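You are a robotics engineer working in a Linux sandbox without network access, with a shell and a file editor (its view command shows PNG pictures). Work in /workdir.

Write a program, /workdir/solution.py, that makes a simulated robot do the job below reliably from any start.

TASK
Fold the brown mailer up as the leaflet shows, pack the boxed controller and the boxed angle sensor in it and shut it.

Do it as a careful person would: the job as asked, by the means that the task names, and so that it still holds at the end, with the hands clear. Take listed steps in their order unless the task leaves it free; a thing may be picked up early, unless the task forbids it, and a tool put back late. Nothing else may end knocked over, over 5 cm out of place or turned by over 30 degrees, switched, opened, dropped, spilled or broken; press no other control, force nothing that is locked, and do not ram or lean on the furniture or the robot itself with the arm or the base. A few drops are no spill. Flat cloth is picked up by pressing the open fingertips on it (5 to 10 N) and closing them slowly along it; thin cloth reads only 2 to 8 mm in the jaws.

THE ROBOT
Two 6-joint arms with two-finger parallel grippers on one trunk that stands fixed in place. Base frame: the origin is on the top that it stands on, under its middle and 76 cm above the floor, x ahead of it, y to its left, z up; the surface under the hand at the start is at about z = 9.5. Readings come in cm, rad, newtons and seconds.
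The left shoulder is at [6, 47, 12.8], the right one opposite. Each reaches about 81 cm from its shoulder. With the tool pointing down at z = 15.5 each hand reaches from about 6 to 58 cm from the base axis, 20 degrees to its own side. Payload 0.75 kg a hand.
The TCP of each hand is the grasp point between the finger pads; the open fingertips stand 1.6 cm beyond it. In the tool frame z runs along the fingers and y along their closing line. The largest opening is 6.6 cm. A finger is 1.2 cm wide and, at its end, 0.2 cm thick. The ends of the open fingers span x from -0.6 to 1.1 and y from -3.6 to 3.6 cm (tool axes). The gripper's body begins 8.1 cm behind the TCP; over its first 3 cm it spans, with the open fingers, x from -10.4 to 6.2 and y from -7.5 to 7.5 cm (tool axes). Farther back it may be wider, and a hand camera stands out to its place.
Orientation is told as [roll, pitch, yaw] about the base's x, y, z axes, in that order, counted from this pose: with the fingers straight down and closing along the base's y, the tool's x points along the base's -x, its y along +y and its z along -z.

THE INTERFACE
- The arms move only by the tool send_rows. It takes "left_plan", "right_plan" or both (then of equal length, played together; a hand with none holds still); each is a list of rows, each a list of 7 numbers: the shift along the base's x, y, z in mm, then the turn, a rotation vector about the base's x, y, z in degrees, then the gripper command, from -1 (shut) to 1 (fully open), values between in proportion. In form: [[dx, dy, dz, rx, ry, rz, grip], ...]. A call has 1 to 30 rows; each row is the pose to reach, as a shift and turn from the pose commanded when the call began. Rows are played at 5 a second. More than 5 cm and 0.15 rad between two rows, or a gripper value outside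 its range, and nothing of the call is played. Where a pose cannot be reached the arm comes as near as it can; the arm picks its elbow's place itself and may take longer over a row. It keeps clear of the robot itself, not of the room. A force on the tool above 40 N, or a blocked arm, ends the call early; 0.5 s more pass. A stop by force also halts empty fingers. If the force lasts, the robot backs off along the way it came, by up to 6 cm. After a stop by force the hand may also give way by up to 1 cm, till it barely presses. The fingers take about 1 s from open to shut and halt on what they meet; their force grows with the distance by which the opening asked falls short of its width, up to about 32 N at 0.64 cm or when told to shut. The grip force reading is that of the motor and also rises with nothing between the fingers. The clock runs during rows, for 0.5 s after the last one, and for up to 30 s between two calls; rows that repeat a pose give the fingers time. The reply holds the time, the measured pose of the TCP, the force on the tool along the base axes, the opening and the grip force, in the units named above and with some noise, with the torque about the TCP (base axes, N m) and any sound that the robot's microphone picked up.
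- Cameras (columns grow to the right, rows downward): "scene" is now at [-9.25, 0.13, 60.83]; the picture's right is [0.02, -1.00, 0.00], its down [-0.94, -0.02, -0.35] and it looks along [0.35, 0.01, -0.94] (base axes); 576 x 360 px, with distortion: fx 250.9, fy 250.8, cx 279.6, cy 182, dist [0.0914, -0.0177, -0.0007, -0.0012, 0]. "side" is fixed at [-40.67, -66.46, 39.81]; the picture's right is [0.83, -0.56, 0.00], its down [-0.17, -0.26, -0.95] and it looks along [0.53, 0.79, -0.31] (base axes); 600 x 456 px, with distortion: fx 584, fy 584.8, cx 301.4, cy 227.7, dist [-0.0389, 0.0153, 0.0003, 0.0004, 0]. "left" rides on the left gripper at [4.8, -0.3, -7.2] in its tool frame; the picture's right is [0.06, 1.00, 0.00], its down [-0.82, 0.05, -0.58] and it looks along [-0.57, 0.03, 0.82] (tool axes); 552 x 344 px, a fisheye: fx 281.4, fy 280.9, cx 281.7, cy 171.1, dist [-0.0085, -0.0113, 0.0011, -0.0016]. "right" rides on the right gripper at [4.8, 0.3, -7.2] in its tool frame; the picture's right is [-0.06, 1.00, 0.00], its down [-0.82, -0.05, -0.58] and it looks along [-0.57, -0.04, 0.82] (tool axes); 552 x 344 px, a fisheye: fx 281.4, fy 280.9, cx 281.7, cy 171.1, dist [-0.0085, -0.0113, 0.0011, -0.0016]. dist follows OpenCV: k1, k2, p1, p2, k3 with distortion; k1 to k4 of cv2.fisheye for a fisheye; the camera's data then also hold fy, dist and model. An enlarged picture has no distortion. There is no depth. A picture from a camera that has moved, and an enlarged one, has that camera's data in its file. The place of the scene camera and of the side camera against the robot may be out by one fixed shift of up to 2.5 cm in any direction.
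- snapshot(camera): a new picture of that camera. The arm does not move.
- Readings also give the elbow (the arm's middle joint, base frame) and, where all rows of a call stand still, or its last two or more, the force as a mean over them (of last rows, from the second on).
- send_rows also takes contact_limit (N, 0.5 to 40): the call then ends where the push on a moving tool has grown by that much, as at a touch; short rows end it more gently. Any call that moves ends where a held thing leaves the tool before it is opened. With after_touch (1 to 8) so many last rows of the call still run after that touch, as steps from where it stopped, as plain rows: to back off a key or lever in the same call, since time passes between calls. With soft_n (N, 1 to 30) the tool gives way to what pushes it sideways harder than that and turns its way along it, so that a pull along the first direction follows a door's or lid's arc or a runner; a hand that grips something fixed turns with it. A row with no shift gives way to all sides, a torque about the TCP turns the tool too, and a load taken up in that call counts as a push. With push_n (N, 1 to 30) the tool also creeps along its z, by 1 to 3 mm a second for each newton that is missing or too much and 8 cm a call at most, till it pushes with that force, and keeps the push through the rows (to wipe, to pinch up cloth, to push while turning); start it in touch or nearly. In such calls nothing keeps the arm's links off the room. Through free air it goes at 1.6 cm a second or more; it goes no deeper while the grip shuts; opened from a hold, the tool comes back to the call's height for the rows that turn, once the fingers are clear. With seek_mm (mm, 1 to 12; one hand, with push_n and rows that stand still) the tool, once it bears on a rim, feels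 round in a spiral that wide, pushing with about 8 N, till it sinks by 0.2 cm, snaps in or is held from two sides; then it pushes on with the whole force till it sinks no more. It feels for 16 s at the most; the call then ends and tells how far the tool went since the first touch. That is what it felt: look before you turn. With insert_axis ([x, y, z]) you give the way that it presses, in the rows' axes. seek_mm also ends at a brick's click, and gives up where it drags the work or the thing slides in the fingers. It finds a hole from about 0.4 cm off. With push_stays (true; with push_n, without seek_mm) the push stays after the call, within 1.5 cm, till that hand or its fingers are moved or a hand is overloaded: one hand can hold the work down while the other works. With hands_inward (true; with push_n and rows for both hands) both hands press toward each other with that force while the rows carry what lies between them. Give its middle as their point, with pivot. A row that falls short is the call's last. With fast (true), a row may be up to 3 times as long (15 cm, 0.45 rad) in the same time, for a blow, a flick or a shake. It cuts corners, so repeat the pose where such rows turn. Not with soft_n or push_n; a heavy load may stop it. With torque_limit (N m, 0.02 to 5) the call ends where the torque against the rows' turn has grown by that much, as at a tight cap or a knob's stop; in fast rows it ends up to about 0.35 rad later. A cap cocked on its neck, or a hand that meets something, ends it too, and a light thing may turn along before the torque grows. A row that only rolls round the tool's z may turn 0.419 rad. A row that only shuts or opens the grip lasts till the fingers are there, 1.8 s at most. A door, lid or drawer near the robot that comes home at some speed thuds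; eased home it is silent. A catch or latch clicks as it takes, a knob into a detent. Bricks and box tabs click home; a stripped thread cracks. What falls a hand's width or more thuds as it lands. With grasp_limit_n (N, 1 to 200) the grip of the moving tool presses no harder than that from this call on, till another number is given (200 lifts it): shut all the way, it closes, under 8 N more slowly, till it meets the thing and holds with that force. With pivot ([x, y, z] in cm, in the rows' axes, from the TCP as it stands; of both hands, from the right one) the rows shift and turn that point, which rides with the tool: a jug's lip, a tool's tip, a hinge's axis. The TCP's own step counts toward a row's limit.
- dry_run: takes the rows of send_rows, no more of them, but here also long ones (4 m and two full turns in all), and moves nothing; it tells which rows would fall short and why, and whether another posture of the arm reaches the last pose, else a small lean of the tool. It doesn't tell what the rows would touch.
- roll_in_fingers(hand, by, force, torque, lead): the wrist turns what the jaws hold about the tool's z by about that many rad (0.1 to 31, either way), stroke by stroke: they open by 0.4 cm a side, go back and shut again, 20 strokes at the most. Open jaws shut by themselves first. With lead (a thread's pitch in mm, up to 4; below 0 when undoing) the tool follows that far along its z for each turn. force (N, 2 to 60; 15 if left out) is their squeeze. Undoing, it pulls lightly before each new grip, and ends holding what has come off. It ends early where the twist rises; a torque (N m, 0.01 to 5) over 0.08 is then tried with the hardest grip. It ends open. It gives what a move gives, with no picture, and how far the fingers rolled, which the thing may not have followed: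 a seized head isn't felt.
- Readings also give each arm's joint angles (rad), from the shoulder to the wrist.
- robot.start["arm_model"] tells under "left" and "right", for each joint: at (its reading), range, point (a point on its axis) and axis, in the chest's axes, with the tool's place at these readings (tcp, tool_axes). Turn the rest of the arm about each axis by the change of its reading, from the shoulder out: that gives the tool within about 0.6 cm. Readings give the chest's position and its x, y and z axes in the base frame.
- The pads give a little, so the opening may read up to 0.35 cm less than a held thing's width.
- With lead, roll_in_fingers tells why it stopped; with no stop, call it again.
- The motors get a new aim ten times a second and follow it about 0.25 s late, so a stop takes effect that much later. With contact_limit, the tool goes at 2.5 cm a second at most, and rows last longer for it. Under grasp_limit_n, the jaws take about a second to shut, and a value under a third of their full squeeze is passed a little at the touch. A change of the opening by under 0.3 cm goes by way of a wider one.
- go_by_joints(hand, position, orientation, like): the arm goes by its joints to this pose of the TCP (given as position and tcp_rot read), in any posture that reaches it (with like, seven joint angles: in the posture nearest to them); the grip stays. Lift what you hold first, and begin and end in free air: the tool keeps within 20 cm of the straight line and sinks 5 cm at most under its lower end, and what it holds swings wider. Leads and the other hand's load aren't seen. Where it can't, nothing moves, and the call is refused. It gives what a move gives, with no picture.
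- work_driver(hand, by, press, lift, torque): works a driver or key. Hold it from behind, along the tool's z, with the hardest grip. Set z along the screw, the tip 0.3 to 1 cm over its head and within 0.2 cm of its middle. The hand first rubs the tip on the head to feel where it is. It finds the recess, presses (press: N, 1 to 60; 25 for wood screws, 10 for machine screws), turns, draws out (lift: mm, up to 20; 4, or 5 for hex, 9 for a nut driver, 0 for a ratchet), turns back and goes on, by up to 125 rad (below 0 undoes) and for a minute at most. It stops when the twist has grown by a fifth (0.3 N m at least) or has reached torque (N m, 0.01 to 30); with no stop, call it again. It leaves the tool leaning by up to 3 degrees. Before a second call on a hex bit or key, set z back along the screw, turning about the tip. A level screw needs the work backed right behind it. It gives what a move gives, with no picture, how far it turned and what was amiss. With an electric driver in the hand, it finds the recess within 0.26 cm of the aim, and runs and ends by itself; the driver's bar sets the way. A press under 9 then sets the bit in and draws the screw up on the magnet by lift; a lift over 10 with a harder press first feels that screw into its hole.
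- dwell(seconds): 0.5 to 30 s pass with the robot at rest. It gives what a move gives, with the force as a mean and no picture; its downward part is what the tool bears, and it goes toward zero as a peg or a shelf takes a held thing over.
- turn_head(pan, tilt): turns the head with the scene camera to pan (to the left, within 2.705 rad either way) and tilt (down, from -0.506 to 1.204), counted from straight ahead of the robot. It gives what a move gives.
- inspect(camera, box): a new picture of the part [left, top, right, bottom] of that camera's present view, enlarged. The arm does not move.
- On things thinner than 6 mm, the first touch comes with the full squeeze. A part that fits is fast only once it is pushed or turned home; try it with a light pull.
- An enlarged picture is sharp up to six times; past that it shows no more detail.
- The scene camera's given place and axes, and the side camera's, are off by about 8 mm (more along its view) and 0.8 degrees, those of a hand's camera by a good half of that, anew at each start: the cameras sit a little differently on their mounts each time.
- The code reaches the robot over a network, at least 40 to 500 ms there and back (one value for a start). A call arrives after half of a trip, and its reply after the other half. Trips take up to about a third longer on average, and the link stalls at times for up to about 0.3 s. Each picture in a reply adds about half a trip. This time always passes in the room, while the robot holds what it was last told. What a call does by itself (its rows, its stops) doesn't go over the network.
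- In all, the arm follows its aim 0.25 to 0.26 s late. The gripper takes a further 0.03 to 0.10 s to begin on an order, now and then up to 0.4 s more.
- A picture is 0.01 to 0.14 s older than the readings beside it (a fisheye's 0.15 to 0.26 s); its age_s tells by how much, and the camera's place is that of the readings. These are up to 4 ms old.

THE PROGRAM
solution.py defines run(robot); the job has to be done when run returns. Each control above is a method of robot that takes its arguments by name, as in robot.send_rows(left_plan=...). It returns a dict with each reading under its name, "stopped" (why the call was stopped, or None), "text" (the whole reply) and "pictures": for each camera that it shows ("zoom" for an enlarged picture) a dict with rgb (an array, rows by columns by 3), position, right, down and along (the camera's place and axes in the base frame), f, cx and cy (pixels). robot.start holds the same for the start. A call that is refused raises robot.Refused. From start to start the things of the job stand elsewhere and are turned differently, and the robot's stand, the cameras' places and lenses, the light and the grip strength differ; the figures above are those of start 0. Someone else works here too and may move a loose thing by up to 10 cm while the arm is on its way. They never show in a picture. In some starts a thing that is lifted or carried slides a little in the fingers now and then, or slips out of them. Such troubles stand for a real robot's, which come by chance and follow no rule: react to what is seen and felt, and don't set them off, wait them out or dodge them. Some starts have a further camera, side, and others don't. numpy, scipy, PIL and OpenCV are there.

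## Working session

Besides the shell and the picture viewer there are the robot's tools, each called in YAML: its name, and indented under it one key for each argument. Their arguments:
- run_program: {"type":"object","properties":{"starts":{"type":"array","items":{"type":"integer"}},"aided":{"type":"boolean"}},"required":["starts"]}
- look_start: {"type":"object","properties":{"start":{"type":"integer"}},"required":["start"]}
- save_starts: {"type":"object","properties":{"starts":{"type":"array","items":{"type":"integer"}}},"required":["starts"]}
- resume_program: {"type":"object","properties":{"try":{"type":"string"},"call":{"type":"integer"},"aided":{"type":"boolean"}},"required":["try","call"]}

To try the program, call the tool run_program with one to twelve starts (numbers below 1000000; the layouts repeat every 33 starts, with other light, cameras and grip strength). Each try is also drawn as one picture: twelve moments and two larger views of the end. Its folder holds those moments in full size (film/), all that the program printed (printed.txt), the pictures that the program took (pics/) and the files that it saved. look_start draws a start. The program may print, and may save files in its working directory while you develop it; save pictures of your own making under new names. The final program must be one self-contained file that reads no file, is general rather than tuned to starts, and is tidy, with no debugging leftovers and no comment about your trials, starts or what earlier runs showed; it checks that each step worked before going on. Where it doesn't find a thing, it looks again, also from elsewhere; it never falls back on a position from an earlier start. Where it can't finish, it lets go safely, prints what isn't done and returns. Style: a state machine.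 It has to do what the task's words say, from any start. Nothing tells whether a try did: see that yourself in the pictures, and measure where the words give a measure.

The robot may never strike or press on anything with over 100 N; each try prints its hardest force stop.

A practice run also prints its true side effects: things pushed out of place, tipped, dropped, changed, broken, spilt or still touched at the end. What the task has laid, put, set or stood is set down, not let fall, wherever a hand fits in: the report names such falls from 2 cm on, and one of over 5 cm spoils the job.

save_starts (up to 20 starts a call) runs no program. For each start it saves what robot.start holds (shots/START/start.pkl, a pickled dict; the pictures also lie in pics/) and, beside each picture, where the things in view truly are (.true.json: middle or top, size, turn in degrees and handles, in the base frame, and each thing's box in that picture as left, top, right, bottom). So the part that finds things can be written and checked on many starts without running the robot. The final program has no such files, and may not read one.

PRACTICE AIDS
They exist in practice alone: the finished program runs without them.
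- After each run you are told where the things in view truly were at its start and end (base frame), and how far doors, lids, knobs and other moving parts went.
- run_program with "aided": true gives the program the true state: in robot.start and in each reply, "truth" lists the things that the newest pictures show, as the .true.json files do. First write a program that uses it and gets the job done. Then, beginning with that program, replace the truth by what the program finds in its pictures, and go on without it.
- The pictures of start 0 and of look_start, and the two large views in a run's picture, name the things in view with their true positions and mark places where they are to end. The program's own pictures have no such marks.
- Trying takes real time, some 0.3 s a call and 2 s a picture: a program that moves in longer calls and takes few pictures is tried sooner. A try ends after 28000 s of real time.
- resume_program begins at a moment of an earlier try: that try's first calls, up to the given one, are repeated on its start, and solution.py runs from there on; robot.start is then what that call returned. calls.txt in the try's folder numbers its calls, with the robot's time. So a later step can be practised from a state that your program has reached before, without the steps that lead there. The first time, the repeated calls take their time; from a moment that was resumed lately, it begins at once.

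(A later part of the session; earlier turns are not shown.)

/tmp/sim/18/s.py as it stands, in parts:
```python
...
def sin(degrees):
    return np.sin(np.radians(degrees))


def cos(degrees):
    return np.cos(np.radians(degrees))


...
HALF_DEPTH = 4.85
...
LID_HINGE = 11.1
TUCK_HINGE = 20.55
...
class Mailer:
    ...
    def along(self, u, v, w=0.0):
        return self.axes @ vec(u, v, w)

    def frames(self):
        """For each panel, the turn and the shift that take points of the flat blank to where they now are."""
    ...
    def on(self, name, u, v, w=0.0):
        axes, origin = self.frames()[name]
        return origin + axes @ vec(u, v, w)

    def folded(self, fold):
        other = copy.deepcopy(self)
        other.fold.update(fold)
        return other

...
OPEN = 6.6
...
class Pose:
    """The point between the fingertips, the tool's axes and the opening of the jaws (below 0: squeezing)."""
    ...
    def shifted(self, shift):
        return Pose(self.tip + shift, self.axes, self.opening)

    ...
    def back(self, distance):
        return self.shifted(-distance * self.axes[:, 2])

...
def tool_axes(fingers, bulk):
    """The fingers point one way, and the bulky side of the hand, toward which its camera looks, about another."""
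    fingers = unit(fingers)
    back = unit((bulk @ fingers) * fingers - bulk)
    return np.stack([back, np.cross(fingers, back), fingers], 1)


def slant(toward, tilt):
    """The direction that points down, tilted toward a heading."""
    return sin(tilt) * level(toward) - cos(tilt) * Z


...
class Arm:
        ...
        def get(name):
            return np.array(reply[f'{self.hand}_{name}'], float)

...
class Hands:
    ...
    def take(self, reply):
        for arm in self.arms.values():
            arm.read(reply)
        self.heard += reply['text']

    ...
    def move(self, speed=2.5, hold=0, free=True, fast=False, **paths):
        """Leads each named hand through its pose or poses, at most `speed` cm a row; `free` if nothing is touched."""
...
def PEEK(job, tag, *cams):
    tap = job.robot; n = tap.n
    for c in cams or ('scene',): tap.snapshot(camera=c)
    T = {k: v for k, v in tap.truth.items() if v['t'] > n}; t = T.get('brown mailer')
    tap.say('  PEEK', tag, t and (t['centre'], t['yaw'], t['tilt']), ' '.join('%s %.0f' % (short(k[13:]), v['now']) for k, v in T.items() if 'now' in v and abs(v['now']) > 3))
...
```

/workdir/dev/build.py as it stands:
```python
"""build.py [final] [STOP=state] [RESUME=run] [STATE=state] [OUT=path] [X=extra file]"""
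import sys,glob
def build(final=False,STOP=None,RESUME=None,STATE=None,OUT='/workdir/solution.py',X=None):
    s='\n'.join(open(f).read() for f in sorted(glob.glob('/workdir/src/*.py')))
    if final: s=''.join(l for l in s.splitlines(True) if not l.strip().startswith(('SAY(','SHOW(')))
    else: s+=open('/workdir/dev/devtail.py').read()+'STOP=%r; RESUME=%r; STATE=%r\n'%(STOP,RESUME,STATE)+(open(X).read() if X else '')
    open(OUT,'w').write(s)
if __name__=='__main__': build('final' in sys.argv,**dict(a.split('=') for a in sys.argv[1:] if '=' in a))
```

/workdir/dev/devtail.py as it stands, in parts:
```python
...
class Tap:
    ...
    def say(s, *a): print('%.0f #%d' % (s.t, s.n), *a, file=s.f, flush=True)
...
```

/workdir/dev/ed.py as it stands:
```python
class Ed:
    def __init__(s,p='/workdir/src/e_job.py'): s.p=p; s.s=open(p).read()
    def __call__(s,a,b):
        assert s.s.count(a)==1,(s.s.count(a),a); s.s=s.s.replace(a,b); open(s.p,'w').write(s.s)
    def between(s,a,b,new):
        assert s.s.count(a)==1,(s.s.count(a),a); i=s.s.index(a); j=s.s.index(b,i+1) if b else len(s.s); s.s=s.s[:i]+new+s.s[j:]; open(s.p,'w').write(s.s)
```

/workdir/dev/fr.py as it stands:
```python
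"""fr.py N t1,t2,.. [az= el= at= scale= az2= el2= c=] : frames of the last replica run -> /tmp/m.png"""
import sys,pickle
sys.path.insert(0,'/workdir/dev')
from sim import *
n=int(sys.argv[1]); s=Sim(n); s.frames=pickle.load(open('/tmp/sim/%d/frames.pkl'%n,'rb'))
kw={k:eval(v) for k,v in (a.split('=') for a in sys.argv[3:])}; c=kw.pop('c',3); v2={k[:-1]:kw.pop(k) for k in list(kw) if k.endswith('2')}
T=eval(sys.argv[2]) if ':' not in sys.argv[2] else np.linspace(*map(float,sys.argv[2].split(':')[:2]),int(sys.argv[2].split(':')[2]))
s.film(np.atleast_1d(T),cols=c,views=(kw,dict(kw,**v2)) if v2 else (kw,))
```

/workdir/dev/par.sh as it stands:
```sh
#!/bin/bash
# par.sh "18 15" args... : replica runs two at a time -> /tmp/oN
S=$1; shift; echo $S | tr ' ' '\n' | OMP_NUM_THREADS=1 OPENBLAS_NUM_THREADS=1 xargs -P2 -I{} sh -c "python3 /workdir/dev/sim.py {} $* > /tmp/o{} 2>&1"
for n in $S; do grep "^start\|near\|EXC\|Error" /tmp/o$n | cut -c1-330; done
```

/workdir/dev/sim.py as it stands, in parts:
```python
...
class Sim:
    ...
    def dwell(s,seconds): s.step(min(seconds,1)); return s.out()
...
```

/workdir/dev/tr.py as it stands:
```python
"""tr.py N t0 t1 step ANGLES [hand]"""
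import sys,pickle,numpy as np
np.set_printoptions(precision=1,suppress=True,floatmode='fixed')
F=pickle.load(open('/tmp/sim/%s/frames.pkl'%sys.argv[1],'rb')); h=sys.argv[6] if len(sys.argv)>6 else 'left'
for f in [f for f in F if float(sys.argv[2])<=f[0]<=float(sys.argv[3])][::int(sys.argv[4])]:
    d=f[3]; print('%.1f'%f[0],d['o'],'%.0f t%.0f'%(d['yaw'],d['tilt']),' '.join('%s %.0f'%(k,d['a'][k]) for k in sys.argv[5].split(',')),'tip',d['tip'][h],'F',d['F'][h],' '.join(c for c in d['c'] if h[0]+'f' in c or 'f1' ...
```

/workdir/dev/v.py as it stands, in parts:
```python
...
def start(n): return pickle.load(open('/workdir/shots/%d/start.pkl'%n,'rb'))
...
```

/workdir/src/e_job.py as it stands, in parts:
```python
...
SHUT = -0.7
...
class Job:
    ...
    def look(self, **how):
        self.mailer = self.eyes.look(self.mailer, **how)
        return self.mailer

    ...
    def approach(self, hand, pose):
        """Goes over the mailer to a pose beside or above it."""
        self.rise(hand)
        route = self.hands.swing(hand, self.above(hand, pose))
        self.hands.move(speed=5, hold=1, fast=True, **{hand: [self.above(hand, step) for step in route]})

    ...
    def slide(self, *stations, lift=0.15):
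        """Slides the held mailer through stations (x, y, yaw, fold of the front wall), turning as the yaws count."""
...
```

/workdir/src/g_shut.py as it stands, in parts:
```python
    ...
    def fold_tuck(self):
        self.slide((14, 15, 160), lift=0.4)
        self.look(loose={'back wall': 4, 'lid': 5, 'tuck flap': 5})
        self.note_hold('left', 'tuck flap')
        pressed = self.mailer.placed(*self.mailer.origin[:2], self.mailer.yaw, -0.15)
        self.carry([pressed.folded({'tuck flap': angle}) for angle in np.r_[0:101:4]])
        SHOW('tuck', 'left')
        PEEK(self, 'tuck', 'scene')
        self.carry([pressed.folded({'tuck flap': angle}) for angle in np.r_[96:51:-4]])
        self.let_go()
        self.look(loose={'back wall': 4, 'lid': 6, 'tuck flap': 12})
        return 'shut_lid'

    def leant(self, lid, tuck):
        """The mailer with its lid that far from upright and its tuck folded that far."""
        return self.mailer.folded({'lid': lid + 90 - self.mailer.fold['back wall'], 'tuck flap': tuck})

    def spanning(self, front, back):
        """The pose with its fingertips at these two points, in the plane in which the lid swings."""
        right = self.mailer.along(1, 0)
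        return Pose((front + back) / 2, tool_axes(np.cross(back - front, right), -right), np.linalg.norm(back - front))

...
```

View /tmp/m.png

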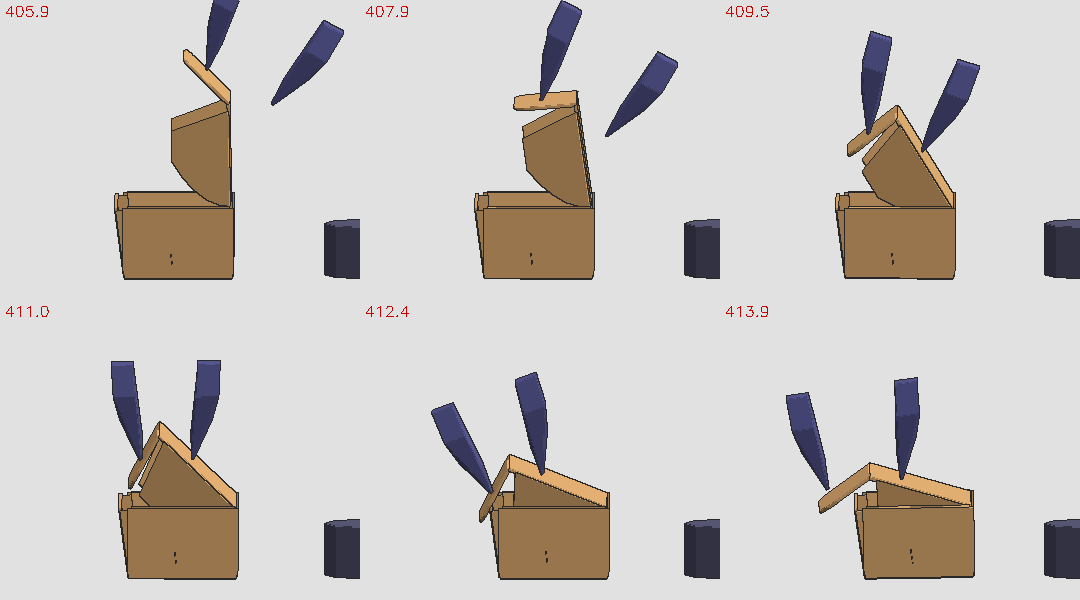

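```bash
cd /workdir; python3 - <<'E'
import sys; sys.path.insert(0,'dev')
from ed import Ed
e=Ed('src/g_shut.py')
e("self.slide((14, 15, 160), lift=0.4)","self.slide((14, 14.5, 168), lift=0.4)")
e("np.r_[0:101:4]","np.r_[0:97:4]")
e("np.r_[96:51:-4]","np.r_[92:51:-4]")
e.between("    def spanning",None,'''    def spanning(self, front, tilt, opening):
        """The pose with one fingertip at a point and the other toward the back wall, raised by that angle."""
        line = self.mailer.along(0, cos(tilt), sin(tilt))
        return Pose(front + opening / 2 * line, tool_axes(self.mailer.along(0, sin(tilt), -cos(tilt)), self.mailer.along(-1, 0)), opening)

    def astride(self, lid, tuck, gap=0.0):
        """The hand astride the tuck's crease: one fingertip on the tuck, the other on the lid or `gap` behind it."""
        mailer = self.leant(lid, tuck)
        front, normal = mailer.on('tuck flap', 0, TUCK_HINGE + 3.5, -0.1), mailer.frames()['lid'][0][:, 2]
        span = (mailer.on('lid', 0, LID_HINGE, -0.1) - front) @ normal / (mailer.along(0, cos(14), sin(14)) @ normal)
        return self.spanning(front, 14, min(OPEN, span + gap))

    def shut_lid(self):
        """The left hand leans the lid over and leads the tuck in behind the front wall; the right one backs the mailer."""
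        def backstop():
            return Pose(self.mailer.on('back wall', 0, HALF_DEPTH + 5, -0.1), tool_axes(slant(92, 41), X), SHUT)

        def bearing(lid, reach, tilt):
            tip = self.leant(lid, 0).on('lid', 0, LID_HINGE + reach, -0.1)
            return self.spanning(tip - OPEN * self.mailer.along(0, cos(tilt), sin(tilt)), tilt, OPEN)

        rest = self.mailer.fold['lid'] + self.mailer.fold['back wall'] - 90
        first = self.mailer.fold['tuck flap'] - 20
        self.approach('left', self.astride(rest, first, 3))
        self.look()
        self.hands.move(left=[self.astride(rest, first, 3).shifted(2 * Z), self.astride(rest, first, 3)])
        path = [self.astride(rest, tuck, gap) for tuck, gap in zip(np.linspace(first, 88, 6), np.linspace(3, 1.5, 6))]
        self.hands.move(speed=0.6, free=False, left=path + [self.astride(*step) for step in ((10, 91, 0.6), (20, 93, 0.1), (30, 94))])
        self.approach('right', backstop().back(4))
        self.hands.move(right=[backstop().back(4), backstop().back(1.5)])
        self.hands.move(speed=0.5, free=False, right=backstop())
        SHOW('backed')
        PEEK(self, 'backed', 'scene', 'left')
        self.hands.move(speed=0.4, free=False, hold=1, left=[self.astride(*step) for step in ((34, 103), (38, 112), (43, 119))])
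        SHOW('leant')
        PEEK(self, 'leant', 'scene', 'left')
        self.hands.move(speed=0.4, free=False, hold=1, left=[self.astride(*step) for step in ((48, 120), (54, 119), (60, 116), (65, 110))])
        SHOW('entered')
        PEEK(self, 'entered', 'scene', 'left')
        self.hands.move(speed=0.5, free=False, left=[bearing(66, 5.6, 9), bearing(74, 5.8, 4)])
        self.hands.move(right=backstop().back(6))
        self.hands.move(speed=0.5, free=False, hold=1, left=[bearing(lid, 6, 0) for lid in (84, 90, 94)])
        SHOW('shut', 'left')
        PEEK(self, 'shut', 'scene', 'left')
        self.hands.move(speed=1, free=False, left=bearing(90, 6, 0).back(6))
        self.mailer = self.mailer.folded({'lid': 90, 'tuck flap': 90})
        PEEK(self, 'free', 'scene', 'left')
        self.hands.take(self.robot.dwell(seconds=10))
        PEEK(self, 'later', 'scene', 'left')
        return 'done'
''')
E
cat > dev/f.sh <<'E'
#!/bin/bash
sed -E 's/ (LFE|LBE|RFE|RBE|LOW|LWT|LIW|ROW|RWT|RIW) (8[3-9]|9[0-6])(\/[0-9]+)?//g; s/ rot \[[^]]*\]//; s/ +/ /g; s/ tilt 0//' | cut -c1-${1:-170}
E
chmod +x dev/f.sh
dev/par.sh "18 6" resume=fold_tuck | dev/f.sh 250; tail -n 17 /tmp/o18 /tmp/o6 | dev/f.sh
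```

```text
start 18 t 448 peak 21 {'name': 'brown mailer', 'centre': [13.9, 14.6, 0.1], 'yaw': 167.8, 'tilt': 0} FW 82 BW 91 L 43 TF 56 RLWi 103 LLWi 99 {'right', 'left'}
start 6 t 426 peak 22 {'name': 'brown mailer', 'centre': [13.9, 14.3, 0.1], 'yaw': 168.0, 'tilt': 0} FW 82 BW 91 L 43 TF 56 RLWi 103 LLWi 99 {'left', 'right'}
==> /tmp/o18 <==
421 #245 STATE shut_lid
423 #248 look 184 0.97 at [13.86 14.28 0.1 ] yaw 168.0 err [-0.04 -0.02 0. ] -0.0 FW 81/82 BW 85/84 TF 46/46 LLWi 100/99/
436 #254 backed l tip [14.04 14.81 13.14] err [0.07 0.08 0.05] F [0.1 2.1 3.6] w 3.78
436 #254 backed r tip [12.73 9.01 5.25] err [-0.01 0. 0.18] F [-0.7 -5.8 5.3] w -0.01
436 #256 PEEK backed ([13.8, 13.9, 0.1], 167.6, 0) FW 82 BW 91 L 28 TF 96 RLWi 103 LLWi 99
438 #257 leant l tip [14.24 14.99 10.44] err [0.28 0.28 0.05] F [0.4 6.6 7.4] w 3.89
438 #257 leant r tip [12.76 8.93 5.08] err [ 0.02 -0.07 0. ] F [-0.3 -4.4 2.4] w -0.02
438 #259 PEEK leant ([13.9, 13.8, 0.1], 167.4, 0) FW 82 BW 91 L 42 TF 115 RLWi 103 LLWi 99
440 #260 entered l tip [14.29 15.35 7.56] err [0.23 0.16 0.06] F [0.9 4.7 5.7] w 5.56
440 #260 entered r tip [12.7 8.9 5. ] err [-0.03 -0.11 -0.08] F [-0.4 -4. 1.4] w -0.02
440 #262 PEEK entered ([13.9, 13.8, 0.1], 167.5, 0) FW 82 BW 91 L 63 TF 109 RLWi 103 LLWi 99
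445 #265 shut l tip [14.59 17.6 6.55] err [-0.08 -0.48 0.54] F [-0.6 2.3 20.6] w 6.58
445 #267 PEEK shut ([13.9, 14.0, 0.1], 168.0, 0) FW 84 BW 91 L 86 TF 24 RLWi 103 LLWi 99
447 #270 PEEK free ([13.9, 14.6, 0.1], 167.8, 0) FW 82 BW 91 L 43 TF 56 RLWi 103 LLWi 99
448 #273 PEEK later ([13.9, 14.6, 0.1], 167.8, 0) FW 82 BW 91 L 43 TF 56 RLWi 103 LLWi 99
448 #273 END done cpu 20
22 s

==> /tmp/o6 <==
400 #232 STATE shut_lid
402 #235 look 196 0.98 at [13.83 13.41 0.1 ] yaw 168.2 err [0.13 0.21 0. ] 0.4 FW 81/82 BW 91/91 TF 42/42 LLWi 99/99 RB
414 #241 backed l tip [14.19 14.66 13.15] err [0.12 0.13 0.03] F [0.3 2.8 3.7] w 3.79
414 #241 backed r tip [12.83 8.65 5.19] err [-0. -0.02 0.08] F [-0.6 -5.9 5.4] w -0.01
414 #243 PEEK backed ([13.8, 13.1, 0.1], 167.2, 0) FW 82 BW 91 L 30 TF 90 RLWi 103 LLWi 99
417 #244 leant l tip [14.29 14.62 10.49] err [0.23 0.11 0.08] F [0.6 3.1 5.1] w 3.8
417 #244 leant r tip [12.84 8.62 4.99] err [ 0.01 -0.05 -0.11] F [-0.1 -2.4 1.5] w -0.01
417 #246 PEEK leant ([13.8, 13.1, 0.1], 167.1, 0) FW 82 BW 91 L 42 TF 114 RLWi 103 LLWi 99
419 #247 entered l tip [14.43 15.15 7.61] err [0.27 0.16 0.08] F [1.5 5.8 7. ] w 5.56
419 #247 entered r tip [12.83 8.53 4.92] err [-0. -0.14 -0.19] F [-0.5 -4.4 1.8] w -0.02
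419 #249 PEEK entered ([13.8, 13.0, 0.1], 167.2, 0) FW 82 BW 91 L 65 TF 102 RLWi 103 LLWi 99
424 #252 shut l tip [14.65 17.35 6.59] err [-0.11 -0.53 0.56] F [-0.5 1.8 22.1] w 6.59
424 #254 PEEK shut ([13.8, 13.7, 0.1], 168.1, 0) FW 84 BW 91 L 86 TF 27 RLWi 103 LLWi 99
425 #257 PEEK free ([13.9, 14.3, 0.1], 168.0, 0) FW 82 BW 91 L 43 TF 56 RLWi 103 LLWi 99
426 #260 PEEK later ([13.9, 14.3, 0.1], 168.0, 0) FW 82 BW 91 L 43 TF 56 RLWi 103 LLWi 99
426 #260 END done cpu 20
22 s
```

```bash
cd /workdir; python3 dev/tr.py 18 438 445 2 FW,BW,L,TF | sed -E 's/ [LR][BF]E\/[A-Z]+//g; s/ BW\/[LR][A-Z]+//g' | cut -c1-150; python3 dev/fr.py 18 438.5,439.2,440,441,441.6,443.5 az=168 el=0 at=13,14,8 scale=16 c=3 bare=1
```

```text
438.1 [13.9 13.8  0.1] 167 t0 FW 82 BW 91 L 42 TF 115 tip [-0.0 -1.2 10.4] F [ 1.0 -6.5  7.4] L/lf-1 TF/RLWi TF/lf1
438.5 [13.9 13.8  0.1] 167 t0 FW 82 BW 91 L 46 TF 115 tip [-0.0 -1.3  9.8] F [ 0.8 -7.3  8.2] L/lf-1 TF/RLWi TF/lf1
438.9 [13.9 13.8  0.1] 167 t0 FW 82 BW 91 L 51 TF 115 tip [-0.0 -1.5  9.1] F [ 0.5 -6.5  7.1] L/lf-1 TF/RLWi TF/lf1
439.3 [13.9 13.8  0.1] 167 t0 FW 82 BW 91 L 57 TF 114 tip [-0.0 -1.5  8.3] F [ 0.1 -5.1  5.7] L/lf-1 TF/lf1
439.7 [13.9 13.8  0.1] 167 t0 FW 82 BW 91 L 62 TF 108 tip [-0.0 -1.6  7.6] F [ 0.2 -5.4  5.7] L/lf-1 TF/lf1
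440.4 [13.9 13.8  0.1] 167 t0 FW 82 BW 91 L 63 TF 109 tip [-0.0 -1.6  7.5] F [ 0.1 -4.8  5.7] L/lf-1 TF/lf1
440.8 [13.8 13.8  0.1] 168 t0 FW 82 BW 91 L 62 TF 98 tip [ 0.0 -2.0  7.6] F [-0.4 -0.9  1.7] FW/TF L/lf-1 TF/lf1
441.2 [13.8 14.1  0.1] 168 t0 FW 78 BW 91 L 58 TF 93 tip [ 0.0 -2.2  8.0] F [-0.3  1.5  2.8] L/lf-1 TF/lf1
441.6 [13.9 14.2  0.1] 168 t0 FW 82 BW 91 L 61 TF 78 tip [ 0.0 -2.9  8.2] F [0.0 0.5 3.1] L/lf-1 TF/lf1
442.3 [13.8 14.2  0.1] 168 t0 FW 82 BW 91 L 69 TF 59 tip [ 0.0 -3.3  7.8] F [-0.1  0.4  3.2] L/lf-1 TF/lf1
442.7 [13.8 14.2  0.1] 168 t0 FW 82 BW 91 L 69 TF 58 tip [ 0.0 -3.3  7.8] F [-0.1  0.2  3.0] L/lf-1 TF/lf1
443.4 [13.8 14.2  0.1] 168 t0 FW 82 BW 91 L 69 TF 58 tip [ 0.0 -3.3  7.8] F [0.0 0.0 3.4] L/lf-1 TF/lf1
443.8 [13.9 14.3  0.1] 168 t0 FW 82 BW 91 L 78 TF 56 tip [ 0.0 -3.6  7.3] F [0.0 0.7 3.5] L/lf-1
444.2 [13.9 14.3  0.1] 168 t0 FW 84 BW 91 L 84 TF 43 tip [ 0.1 -3.6  6.8] F [ 0.7 -1.8 12.1] FW/TF L/lf-1
444.6 [13.9 14.1  0.1] 168 t0 FW 84 BW 91 L 86 TF 24 tip [ 0.1 -3.6  6.5] F [ 1.2 -3.4 19.8] FW/TF L/lf-1
```

View /tmp/m.png

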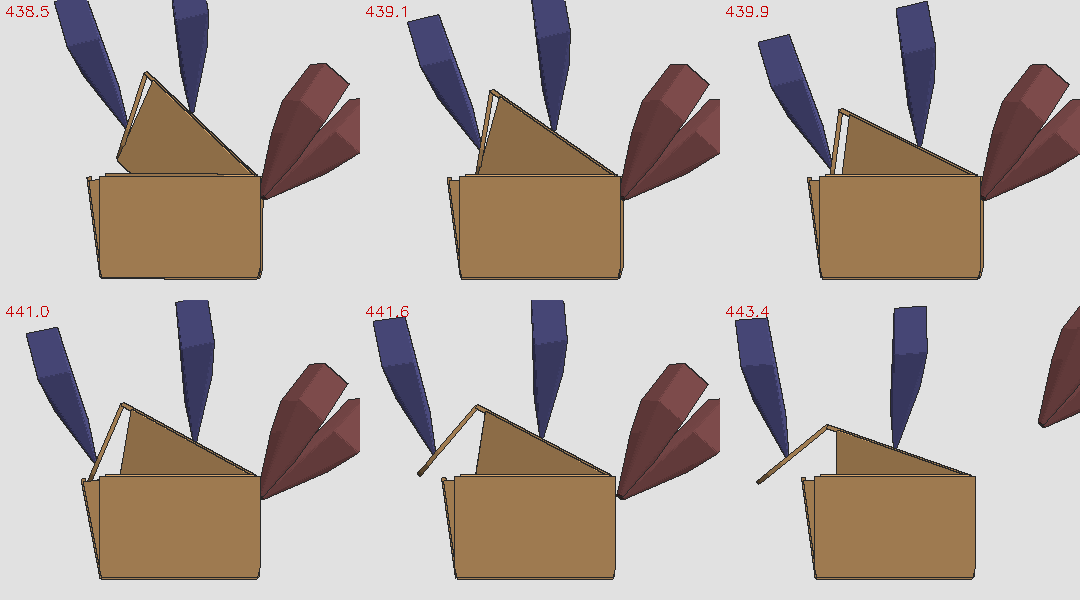

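```bash
cd /workdir; python3 - <<'E'
import sys; sys.path.insert(0,'dev')
from ed import Ed
e=Ed('src/g_shut.py')
e("TUCK_HINGE + 3.5, -0.1)","TUCK_HINGE + np.interp(lid, (57, 72), (3.5, 2.2)), -0.1)")
e("((48, 120), (54, 119), (60, 116), (65, 110))","((48, 119), (54, 119), (60, 116), (66, 111), (72, 106))")
e("[bearing(66, 5.6, 9), bearing(74, 5.8, 4)]","[bearing(76, 5.5, 7), bearing(81, 5.8, 2)]")
e("        SHOW('backed')\n","        self.mailer = self.mailer.folded({'back wall': 88})\n        SHOW('backed')\n")
E
dev/par.sh "18 6" resume=shut_lid | dev/f.sh 250; tail -n 10 /tmp/o18 | dev/f.sh; python3 dev/build.py RESUME=051_start6
```

```text
start 18 t 448 peak 6 {'name': 'brown mailer', 'centre': [13.8, 14.9, 0.1], 'yaw': 167.9, 'tilt': 0} FW 81 BW 91 L 83 TF 93 RLWi 103 LLWi 99 {'right', 'left'}
start 6 t 426 peak 11 {'name': 'brown mailer', 'centre': [13.9, 14.2, 0.1], 'yaw': 167.6, 'tilt': 0} FW 81 BW 91 L 82 TF 94 RLWi 103 LLWi 99 {'right', 'left'}
438 #259 PEEK leant ([13.8, 13.9, 0.1], 167.5, 0) FW 82 BW 91 L 42 TF 115 RLWi 103 LLWi 99
441 #260 entered l tip [14.38 16.08 7.77] err [ 0.09 -0.19 0.18] F [ 0.8 -0.1 4.7] w 4.49
441 #260 entered r tip [12.71 8.95 5.02] err [-0.03 -0.05 -0.06] F [-0.3 -1.9 0.5] w -0.01
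441 #262 PEEK entered ([13.8, 13.8, 0.1], 167.6, 0) FW 82 BW 91 L 67 TF 105 RLWi 103 LLWi 99
445 #265 shut l tip [14.69 18.27 6.13] err [-0.05 -0.14 0.1 ] F [-0.1 -0.2 3.8] w 6.6
445 #267 PEEK shut ([13.8, 14.6, 0.1], 167.9, 0) FW 82 BW 91 L 92 TF 87 RLWi 103 LLWi 99
447 #270 PEEK free ([13.8, 14.9, 0.1], 167.9, 0) FW 81 BW 91 L 84 TF 93 RLWi 103 LLWi 99
448 #273 PEEK later ([13.8, 14.9, 0.1], 167.9, 0) FW 81 BW 91 L 83 TF 93 RLWi 103 LLWi 99
448 #273 END done cpu 13
14 s
```

resume_program:
  try: "051_start6"
  call: 208
  aided: true

```text
start 6: the program ran to its end; ended at 421 s after 3 calls; force stops 0; side effects: none; picture: runs/052_start6/film.png
truly, at the start (base frame, cm): brown mailer middle [10.2, 20.3, 0.1], turned -81.0 degrees; boxed controller middle [19.2, -19.4, 1.4], turned -35.0 degrees; brown mailer inside top [10.6, 20.3, 0.3], turned -81.0 degrees; boxed angle sensor middle [14.2, -26.6, 1.4], turned -35.0 degrees; red crocodile clip middle [40.9, -7.8, 20.3], turned -85.0 degrees; red battery lead middle [34.3, -5.0, 12.0]; lead battery middle [44.3, -8.1, 14.9], turned -85.0 degrees; mailer leaflet middle [48.7, 32.6, 13.3], turned -86.0 degrees; red motor switch middle [28.8, -21.0, 11.8], turned to 12.0 degrees (shut -12.0, open 12.0); black battery lead middle [40.1, -22.7, 13.5]; black switch box middle [28.8, -21.0, 10.5], turned -90.0 degrees; grey usb plug middle [47.6, -19.5, 11.7], turned 75.0 degrees; grey usb cable middle [49.0, -1.1, 4.1]; loose-ended white wire middle [40.4, -27.4, 12.0]; blue controller board middle [46.9, -24.5, 14.4], turned 57.0 degrees; thin red wire middle [42.2, -27.9, 11.8]
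truly, at the end (base frame, cm): brown mailer middle [10.1, 10.4, 0.1], turned 151.0 degrees; boxed controller middle [19.2, -19.4, 1.4], turned -35.0 degrees; boxed angle sensor middle [14.2, -26.6, 1.4], turned -35.0 degrees; brown mailer left lid wing middle [15.6, 0.7, 11.1], turned to 1.2 degrees (shut 90.0, open 0.0); brown mailer tuck flap middle [7.0, 4.8, 18.6], turned to 0.6 degrees (shut 90.0, open 0.0); brown mailer lid middle [7.2, 5.3, 11.1], turned to 0.1 degrees (shut 90.0, open 0.0); red motor switch middle [28.8, -21.0, 11.8], turned to 12.0 degrees (shut -12.0, open 12.0); black switch box middle [28.8, -21.0, 10.5], turned -90.0 degrees; red battery lead middle [34.3, -5.0, 12.0]; brown mailer left wall top middle [17.0, 6.6, 6.4], turned to 94.0 degrees (shut 90.0, open 0.0); brown mailer right lid wing middle [-1.1, 9.9, 11.1], turned to 0.5 degrees (shut 90.0, open 0.0); brown mailer left back ear middle [15.6, 3.9, 3.3], turned to 89.4 degrees (shut 90.0, open 0.0); brown mailer left outer wall middle [17.3, 6.4, 3.3], turned to 89.5 degrees (shut 90.0, open 0.0); grey spares tray middle [16.8, -22.9, 0.5], turned -35.0 degrees; brown mailer left inner wall middle [16.7, 6.7, 3.3], turned to 85.3 degrees (shut 90.0, open 0.0); red crocodile clip middle [40.9, -7.8, 20.3], turned -85.0 degrees
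truly, parts that move: red motor switch turns from -12 (shut) to 12 (open) degrees: 12 at the start, 12 to 12 on the way, 12 at the end; brown mailer left lid wing turns from 90 (shut) to 0 (open) degrees: 0 at the start, 0 to 1.4 on the way, 1.2 at the end; brown mailer tuck flap turns from 90 (shut) to 0 (open) degrees: -0 at the start, -0 to 3.9 on the way, 0.6 at the end; brown mailer right inner wall turns from 90 (shut) to 0 (open) degrees: -0 at the start, -0 to 108.2 on the way, 84.3 at the end; brown mailer left back ear turns from 90 (shut) to 0 (open) degrees: 0 at the start, -55.3 to 157.3 on the way, 89.4 at the end; brown mailer back wall turns from 90 (shut) to 0 (open) degrees: -0 at the start, -0 to 158.9 on the way, 85 at the end; brown mailer lid turns from 90 (shut) to 0 (open) degrees: -0 at the start, -1.4 to 9.4 on the way, 0.1 at the end; brown mailer left outer wall turns from 90 (shut) to 0 (open) degrees: -0 at the start, -0 to 91.5 on the way, 89.5 at the end
EXC Refused: row 1 steps farther than a row can; nothing moved | 1392:run > 1211:lock_side > 602:move > 619:play > 1356:f > 67:call > 53:_answer
```

```bash
cd /workdir; cat runs/052_start6/log.txt | cut -c1-200; tail -8 runs/051_start6/calls.txt; tail -9 runs/051_start6/log.txt | dev/f.sh; tail -3 runs/051_start18/calls.txt;  tail -3 runs/051_start11/calls.txt; tail -qn1 runs/051_start1*/log.txt
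```

```text
416 #0 TEXT ['2.89 times; it has an f, cx and cy of its own']
416 #201 resumed 412.2 lock_side
416 #201 STATE lock_side
420 #204 EXC Refused: row 1 steps farther than a row can; nothing moved | 1392:run > 1211:lock_side > 602:move > 619:play > 1356:f > 67:call > 53:_answer
201 412.6 s snapshot
202 415.7 s send_rows
203 417.8 s send_rows
204 419.5 s send_rows
205 420.6 s send_rows
206 421.8 s send_rows
207 423.3 s send_rows
208 423.4 s inspect
410 #198 PEEK squeezed ([10.1, 10.3, 0.6], 152.0, 3) RIW 110 BW 85 FW 88 RWT 71
412 #199 dragged l tip [ 3.07 14.51 1.63] err [ 0.08 -0.3 0.22] F [ 0.9 3.4 17.6] w 0.75
412 #201 PEEK dragged ([10.1, 10.5, 0.1], 151.0, 0) RIW 106 BW 85 FW 88 RWT 75
412 #201 STATE lock_side
420 #204 TEXT ['heard: click']
420 #204 pressed l tip [ 3.56 14.73 6.61] err [ 0.21 -0.3 0.51] F [ 2.6 5.6 18. ] w 0.0
421 #205 pressed l tip [ 3.54 14.69 6.58] err [ 0.18 -0.35 0.73] F [ 2.5 6.5 20.5] w 0.0
423 #208 look 212 0.99 at [10.14 10.7 0.1 ] yaw 150.9 err [0.04 0.3 0. ] -0.1 FW 88/88 BW 86
423 #208 END turn_to_pack cpu 480
206 438.2 s send_rows
207 439.7 s send_rows
208 439.9 s inspect
198 458.7 s send_rows
199 460.4 s send_rows
200 460.7 s inspect
460 #200 END turn_to_pack cpu 508
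440 #208 END turn_to_pack cpu 496
```

```bash
cd /workdir; python3 - <<'E'
import sys; sys.path.insert(0,'dev')
from ed import Ed
e=Ed('dev/devtail.py')
e("'/workdir/runs/%s/state.pkl' % RESUME, 'rb')); k = min(S, key=lambda k: abs(k - tap.t));","'/workdir/runs/%s/state.pkl' % RESUME.split('@')[0], 'rb')); k = min(S, key=lambda k: abs(k - tap.t) if callable(RESUME) else abs(S[k][1] - int(RESUME.split('@')[1])));")
e("        tap.say('resumed', k, state)\n","        tap.say('resumed', k, state); tap.t = k if not callable(RESUME) else tap.t; tap.dt = tap.t - robot.start['time_s']\n")
e("s.t = rep.get('time_s', s.t)","s.t = rep['time_s'] + s.__dict__.get('dt', 0) if 'time_s' in rep else s.t")
E
python3 dev/build.py RESUME=051_start6@208
```

```text
(no output)
```

resume_program:
  try: "051_start6"
  call: 208
  aided: true

```text
start 6: the program ran to its end; ended at 559 s after 74 calls; force stops 0; side effects: none; picture: runs/053_start6/film.png
truly, at the start (base frame, cm): brown mailer middle [10.2, 20.3, 0.1], turned -81.0 degrees; boxed controller middle [19.2, -19.4, 1.4], turned -35.0 degrees; brown mailer inside top [10.6, 20.3, 0.3], turned -81.0 degrees; boxed angle sensor middle [14.2, -26.6, 1.4], turned -35.0 degrees; red crocodile clip middle [40.9, -7.8, 20.3], turned -85.0 degrees; red battery lead middle [34.3, -5.0, 12.0]; lead battery middle [44.3, -8.1, 14.9], turned -85.0 degrees; mailer leaflet middle [48.7, 32.6, 13.3], turned -86.0 degrees; red motor switch middle [28.8, -21.0, 11.8], turned to 12.0 degrees (shut -12.0, open 12.0); black battery lead middle [40.1, -22.7, 13.5]; black switch box middle [28.8, -21.0, 10.5], turned -90.0 degrees; grey usb plug middle [47.6, -19.5, 11.7], turned 75.0 degrees; grey usb cable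 middle [49.0, -1.1, 4.1]; loose-ended white wire middle [40.4, -27.4, 12.0]; blue controller board middle [46.9, -24.5, 14.4], turned 57.0 degrees; thin red wire middle [42.2, -27.9, 11.8]
truly, at the end (base frame, cm): brown mailer middle [13.6, 13.5, 0.1], turned 169.0 degrees; boxed controller middle [19.2, -19.4, 1.4], turned -35.0 degrees; boxed angle sensor middle [14.2, -26.6, 1.4], turned -35.0 degrees; brown mailer tuck flap middle [14.7, 19.0, 12.8], turned to 19.5 degrees (shut 90.0, open 0.0); brown mailer lid middle [13.4, 12.6, 9.2], turned to 52.2 degrees (shut 90.0, open 0.0); brown mailer left lid wing middle [20.7, 12.6, 7.4], turned to 93.3 degrees (shut 90.0, open 0.0); brown mailer right lid wing middle [6.8, 15.3, 7.4], turned to 95.6 degrees (shut 90.0, open 0.0); brown mailer left wall top middle [21.4, 12.0, 6.4], turned to 93.6 degrees (shut 90.0, open 0.0); brown mailer back wall middle [12.7, 8.8, 3.3], turned to 91.2 degrees (shut 90.0, open 0.0); brown mailer right wall top middle [5.8, 15.1, 6.4], turned to 94.6 degrees (shut 90.0, open 0.0); brown mailer front wall middle [14.6, 18.5, 3.2], turned to 86.8 degrees (shut 90.0, open 0.0); brown mailer left inner wall middle [21.1, 12.1, 3.3], turned to 85.7 degrees (shut 90.0, open 0.0); brown mailer left outer wall middle [21.7, 11.9, 3.3], turned to 89.6 degrees (shut 90.0, open 0.0); brown mailer left front ear middle [22.0, 14.9, 3.2], turned to 89.4 degrees (shut 90.0, open 0.0); brown mailer right inner wall middle [6.1, 15.0, 3.3], turned to 84.7 degrees (shut 90.0, open 0.0); brown mailer right outer wall middle [5.5, 15.1, 3.3], turned to 89.6 degrees (shut 90.0, open 0.0)
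truly, parts that move: red motor switch turns from -12 (shut) to 12 (open) degrees: 12 at the start, 12 to 12 on the way, 12 at the end; brown mailer tuck flap turns from 90 (shut) to 0 (open) degrees: 0.6 at the start, -2.8 to 66.1 on the way, 19.5 at the end; brown mailer left lid wing turns from 90 (shut) to 0 (open) degrees: 1.2 at the start, 1.2 to 172 on the way, 93.3 at the end; brown mailer right lid wing turns from 90 (shut) to 0 (open) degrees: 0.5 at the start, 0.5 to 172 on the way, 95.6 at the end; brown mailer lid turns from 90 (shut) to 0 (open) degrees: 0.1 at the start, -0.9 to 87.9 on the way, 52.2 at the end; brown mailer right wall top turns from 90 (shut) to 0 (open) degrees: 95 at the start, 94.6 to 95 on the way, 94.6 at the end; brown mailer right inner wall turns from 90 (shut) to 0 (open) degrees: 84.3 at the start, 84.3 to 84.7 on the way, 84.7 at the end; brown mailer right outer wall turns from 90 (shut) to 0 (open) degrees: 89.5 at the start, 89.5 to 89.6 on the way, 89.6 at the end
```

```bash
cd /workdir; cat runs/053*/log.txt | dev/f.sh
```

```text
416 #0 TEXT ['2.89 times; it has an f, cx and cy of its own']
416 #208 resumed 423.3 turn_to_pack
423 #208 STATE turn_to_pack
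430 #213 look 213 0.98 at [10.07 10.73 0.1 ] yaw 150.9 err [-0.03 0.33 0. ] -0.1 FW 87/88 BW 86
435 #215 hold l tip [ 7.39 5.29 18.35] err [0.39 0.07 0. ] F [ 0.3 -3. 0.5] w 0.14
443 #218 look 203 0.96 at [12.45 16.78 0.1 ] yaw 20.8 err [0.15 0.28 0. ] -0.2 FW 89 BW 84/85
443 #218 STATE fold_wing
448 #220 look 226 0.93 at [ 7.73 17.79 0.1 ] yaw -57.0 err [0.13 0.29 0. ] -0.0 FW 89 BW 84/85
448 #220 hold l tip [12.68 21.48 18.25] err [ 0.16 -0.02 -0.08] F [-0.7 2.5 6.9] w 0.14
460 #224 TEXT ['stopped in row 21 (right hand): the held thing left the tool; the commanded pose is now the measured one']
461 #225 pinched l tip [12.53 21.67 18.5 ] err [0.01 0.17 0.17] F [-0.5 5.3 1. ] w 0.14
461 #225 pinched r tip [15.07 17.26 10.9 ] err [ 0.4 -0.15 0.18] F [ 4.3 2.6 -4. ] w 0.57
461 #227 PEEK pinched ([8.1, 18.0, 0.3], -56.0, 1) RLWi 172 FW 88 BW 85
466 #230 look 233 0.71 at [ 7.9 17.99 0.11] yaw -57.0 err [ 0. 0.39 -0.29] -0.0 tilt 2 FW 89 BW 87/85 RLWi 95/96
466 #230 look 249 0.76 at [ 7.9 18. 0.12] yaw -57.0 err [-0. 0.4 -0.28] 0.0 tilt 2 FW 89 BW 87/85 RLWi 95/96
466 #230 look 252 0.76 at [ 7.9 18. 0.12] yaw -57.0 err [-0. 0.4 -0.28] 0.0 tilt 2 FW 89 BW 87/85 RLWi 95/96
472 #232 STATE fold_wing
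481 #235 look 105 0.95 at [14.07 18.46 0.1 ] yaw 108.1 err [ 0.07 0.16 -0.3 ] 0.1 tilt 2 FW 88 BW 85/85 RLWi 95/96
481 #235 hold l tip [ 7.56 15.77 18.34] err [ 0.02 -0.04 0.06] F [-0.3 -0.5 0.8] w 0.14
493 #239 pinched l tip [ 7.64 16.01 18.23] err [ 0.1 0.2 -0.04] F [-1.7 8.8 9.2] w 0.17
493 #239 pinched r tip [10.84 12.18 10.43] err [ 0.86 -0.63 -0.29] F [ -0.3 -17.8 2.1] w 0.64
493 #241 PEEK pinched ([15.1, 19.7, 1.0], 111.0, 7) LLWi 172 RLWi 96 FW 88 BW 85
498 #244 look 135 0.61 at [15.42 19.44 0.1 ] yaw 109.6 err [ 0.02 0.04 -1.1 ] 0.6 tilt 9 FW 88 BW 80/85 LLWi 109/93 RLWi 96/96
498 #244 look 132 0.61 at [15.43 19.45 0.1 ] yaw 109.7 err [ 0.03 0.05 -1.1 ] 0.7 tilt 9 FW 88 BW 80/85 LLWi 77/93 RLWi 96/96
498 #244 look 136 0.61 at [15.43 19.44 0.1 ] yaw 109.6 err [ 0.03 0.04 -1.1 ] 0.6 tilt 9 FW 88 BW 80/85 LLWi 109/93 RLWi 96/96
504 #246 STATE fold_tuck
508 #248 look 134 0.82 at [13.61 14.33 0.1 ] yaw 167.9 err [ 0.31 0.33 -0.9 ] -1.1 tilt 7 FW 89 BW 83/85 LLWi 109/93 RLWi 96/96
508 #248 hold l tip [12.58 5.64 18.22] err [-0.12 -0.13 0.17] F [-2.4 -5.6 12.9] w 0.16
514 #249 tuck l tip [13.4 9.68 16.45] err [-0.05 -0.02 -0.01] F [-0.1 -0.5 2.9] w 0.16
514 #250 PEEK tuck ([12.8, 8.6, 0.6], 165.0, 5) TF 66 LLWi 93 RLWi 96 L 13 FW 88 BW 89
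522 #254 look 190 0.97 at [12.85 10.51 0.1 ] yaw 166.9 err [0.05 0.31 0. ] -0.1 FW 87/88 BW 92 TF 33/32 LLWi 109/93 RLWi 96/96
522 #254 STATE shut_lid
525 #257 look 189 0.98 at [12.86 10.49 0.1 ] yaw 166.8 err [0.06 0.29 0. ] -0.2 FW 87/88 BW 92 TF 33/32 LLWi 109/93 RLWi 96/96
539 #263 backed l tip [13.28 11.75 13.32] err [0.14 0.07 0.21] F [ 0. -0.4 2.5] w 3.83
539 #263 backed r tip [12.38 5.01 4.9 ] err [ 0.61 -0.82 -0.2 ] F [-1.6 -7.3 2.3] w 0.0
539 #265 PEEK backed ([12.7, 9.9, 0.1], 168.0, 0) TF 42 LLWi 93 RLWi 96 L 47 FW 88 BW 91
543 #266 leant l tip [13.03 11.39 10.45] err [-0.01 0.14 0.04] F [0.2 0.7 3. ] w 3.71
543 #266 leant r tip [12.4 5.16 4.92] err [ 0.63 -0.67 -0.18] F [-0.4 -3.1 1.6] w 0.0
543 #268 PEEK leant ([12.7, 10.0, 0.1], 169.0, 0) TF 32 LLWi 93 RLWi 96 L 65 FW 88 BW 91
547 #269 entered l tip [13.33 12.43 7.85] err [ 0. -0.05 0.26] F [-1.3 -1.6 0.9] w 4.22
547 #269 entered r tip [12.42 5.28 4.97] err [ 0.65 -0.55 -0.14] F [ 0.1 -2.2 1. ] w 0.0
547 #271 PEEK entered ([12.8, 10.0, 0.6], 169.0, 5) TF 32 LLWi 93 RLWi 96 L 84 FW 88 BW 91
552 #274 shut l tip [13.81 14.35 6.65] err [-0.01 -0.26 0.62] F [-0.9 -0.9 14.1] w 6.6
552 #276 PEEK shut ([13.5, 13.2, 0.1], 169.0, 0) TF 6 LLWi 93 RLWi 96 L 88 FW 87 BW 91
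555 #279 PEEK free ([13.6, 13.5, 0.1], 169.0, 0) TF 20 LLWi 93 RLWi 96 L 52 FW 87 BW 91
566 #282 PEEK later ([13.6, 13.5, 0.1], 169.0, 0) TF 20 LLWi 93 RLWi 96 L 52 FW 87 BW 91
566 #282 END done cpu 163
```

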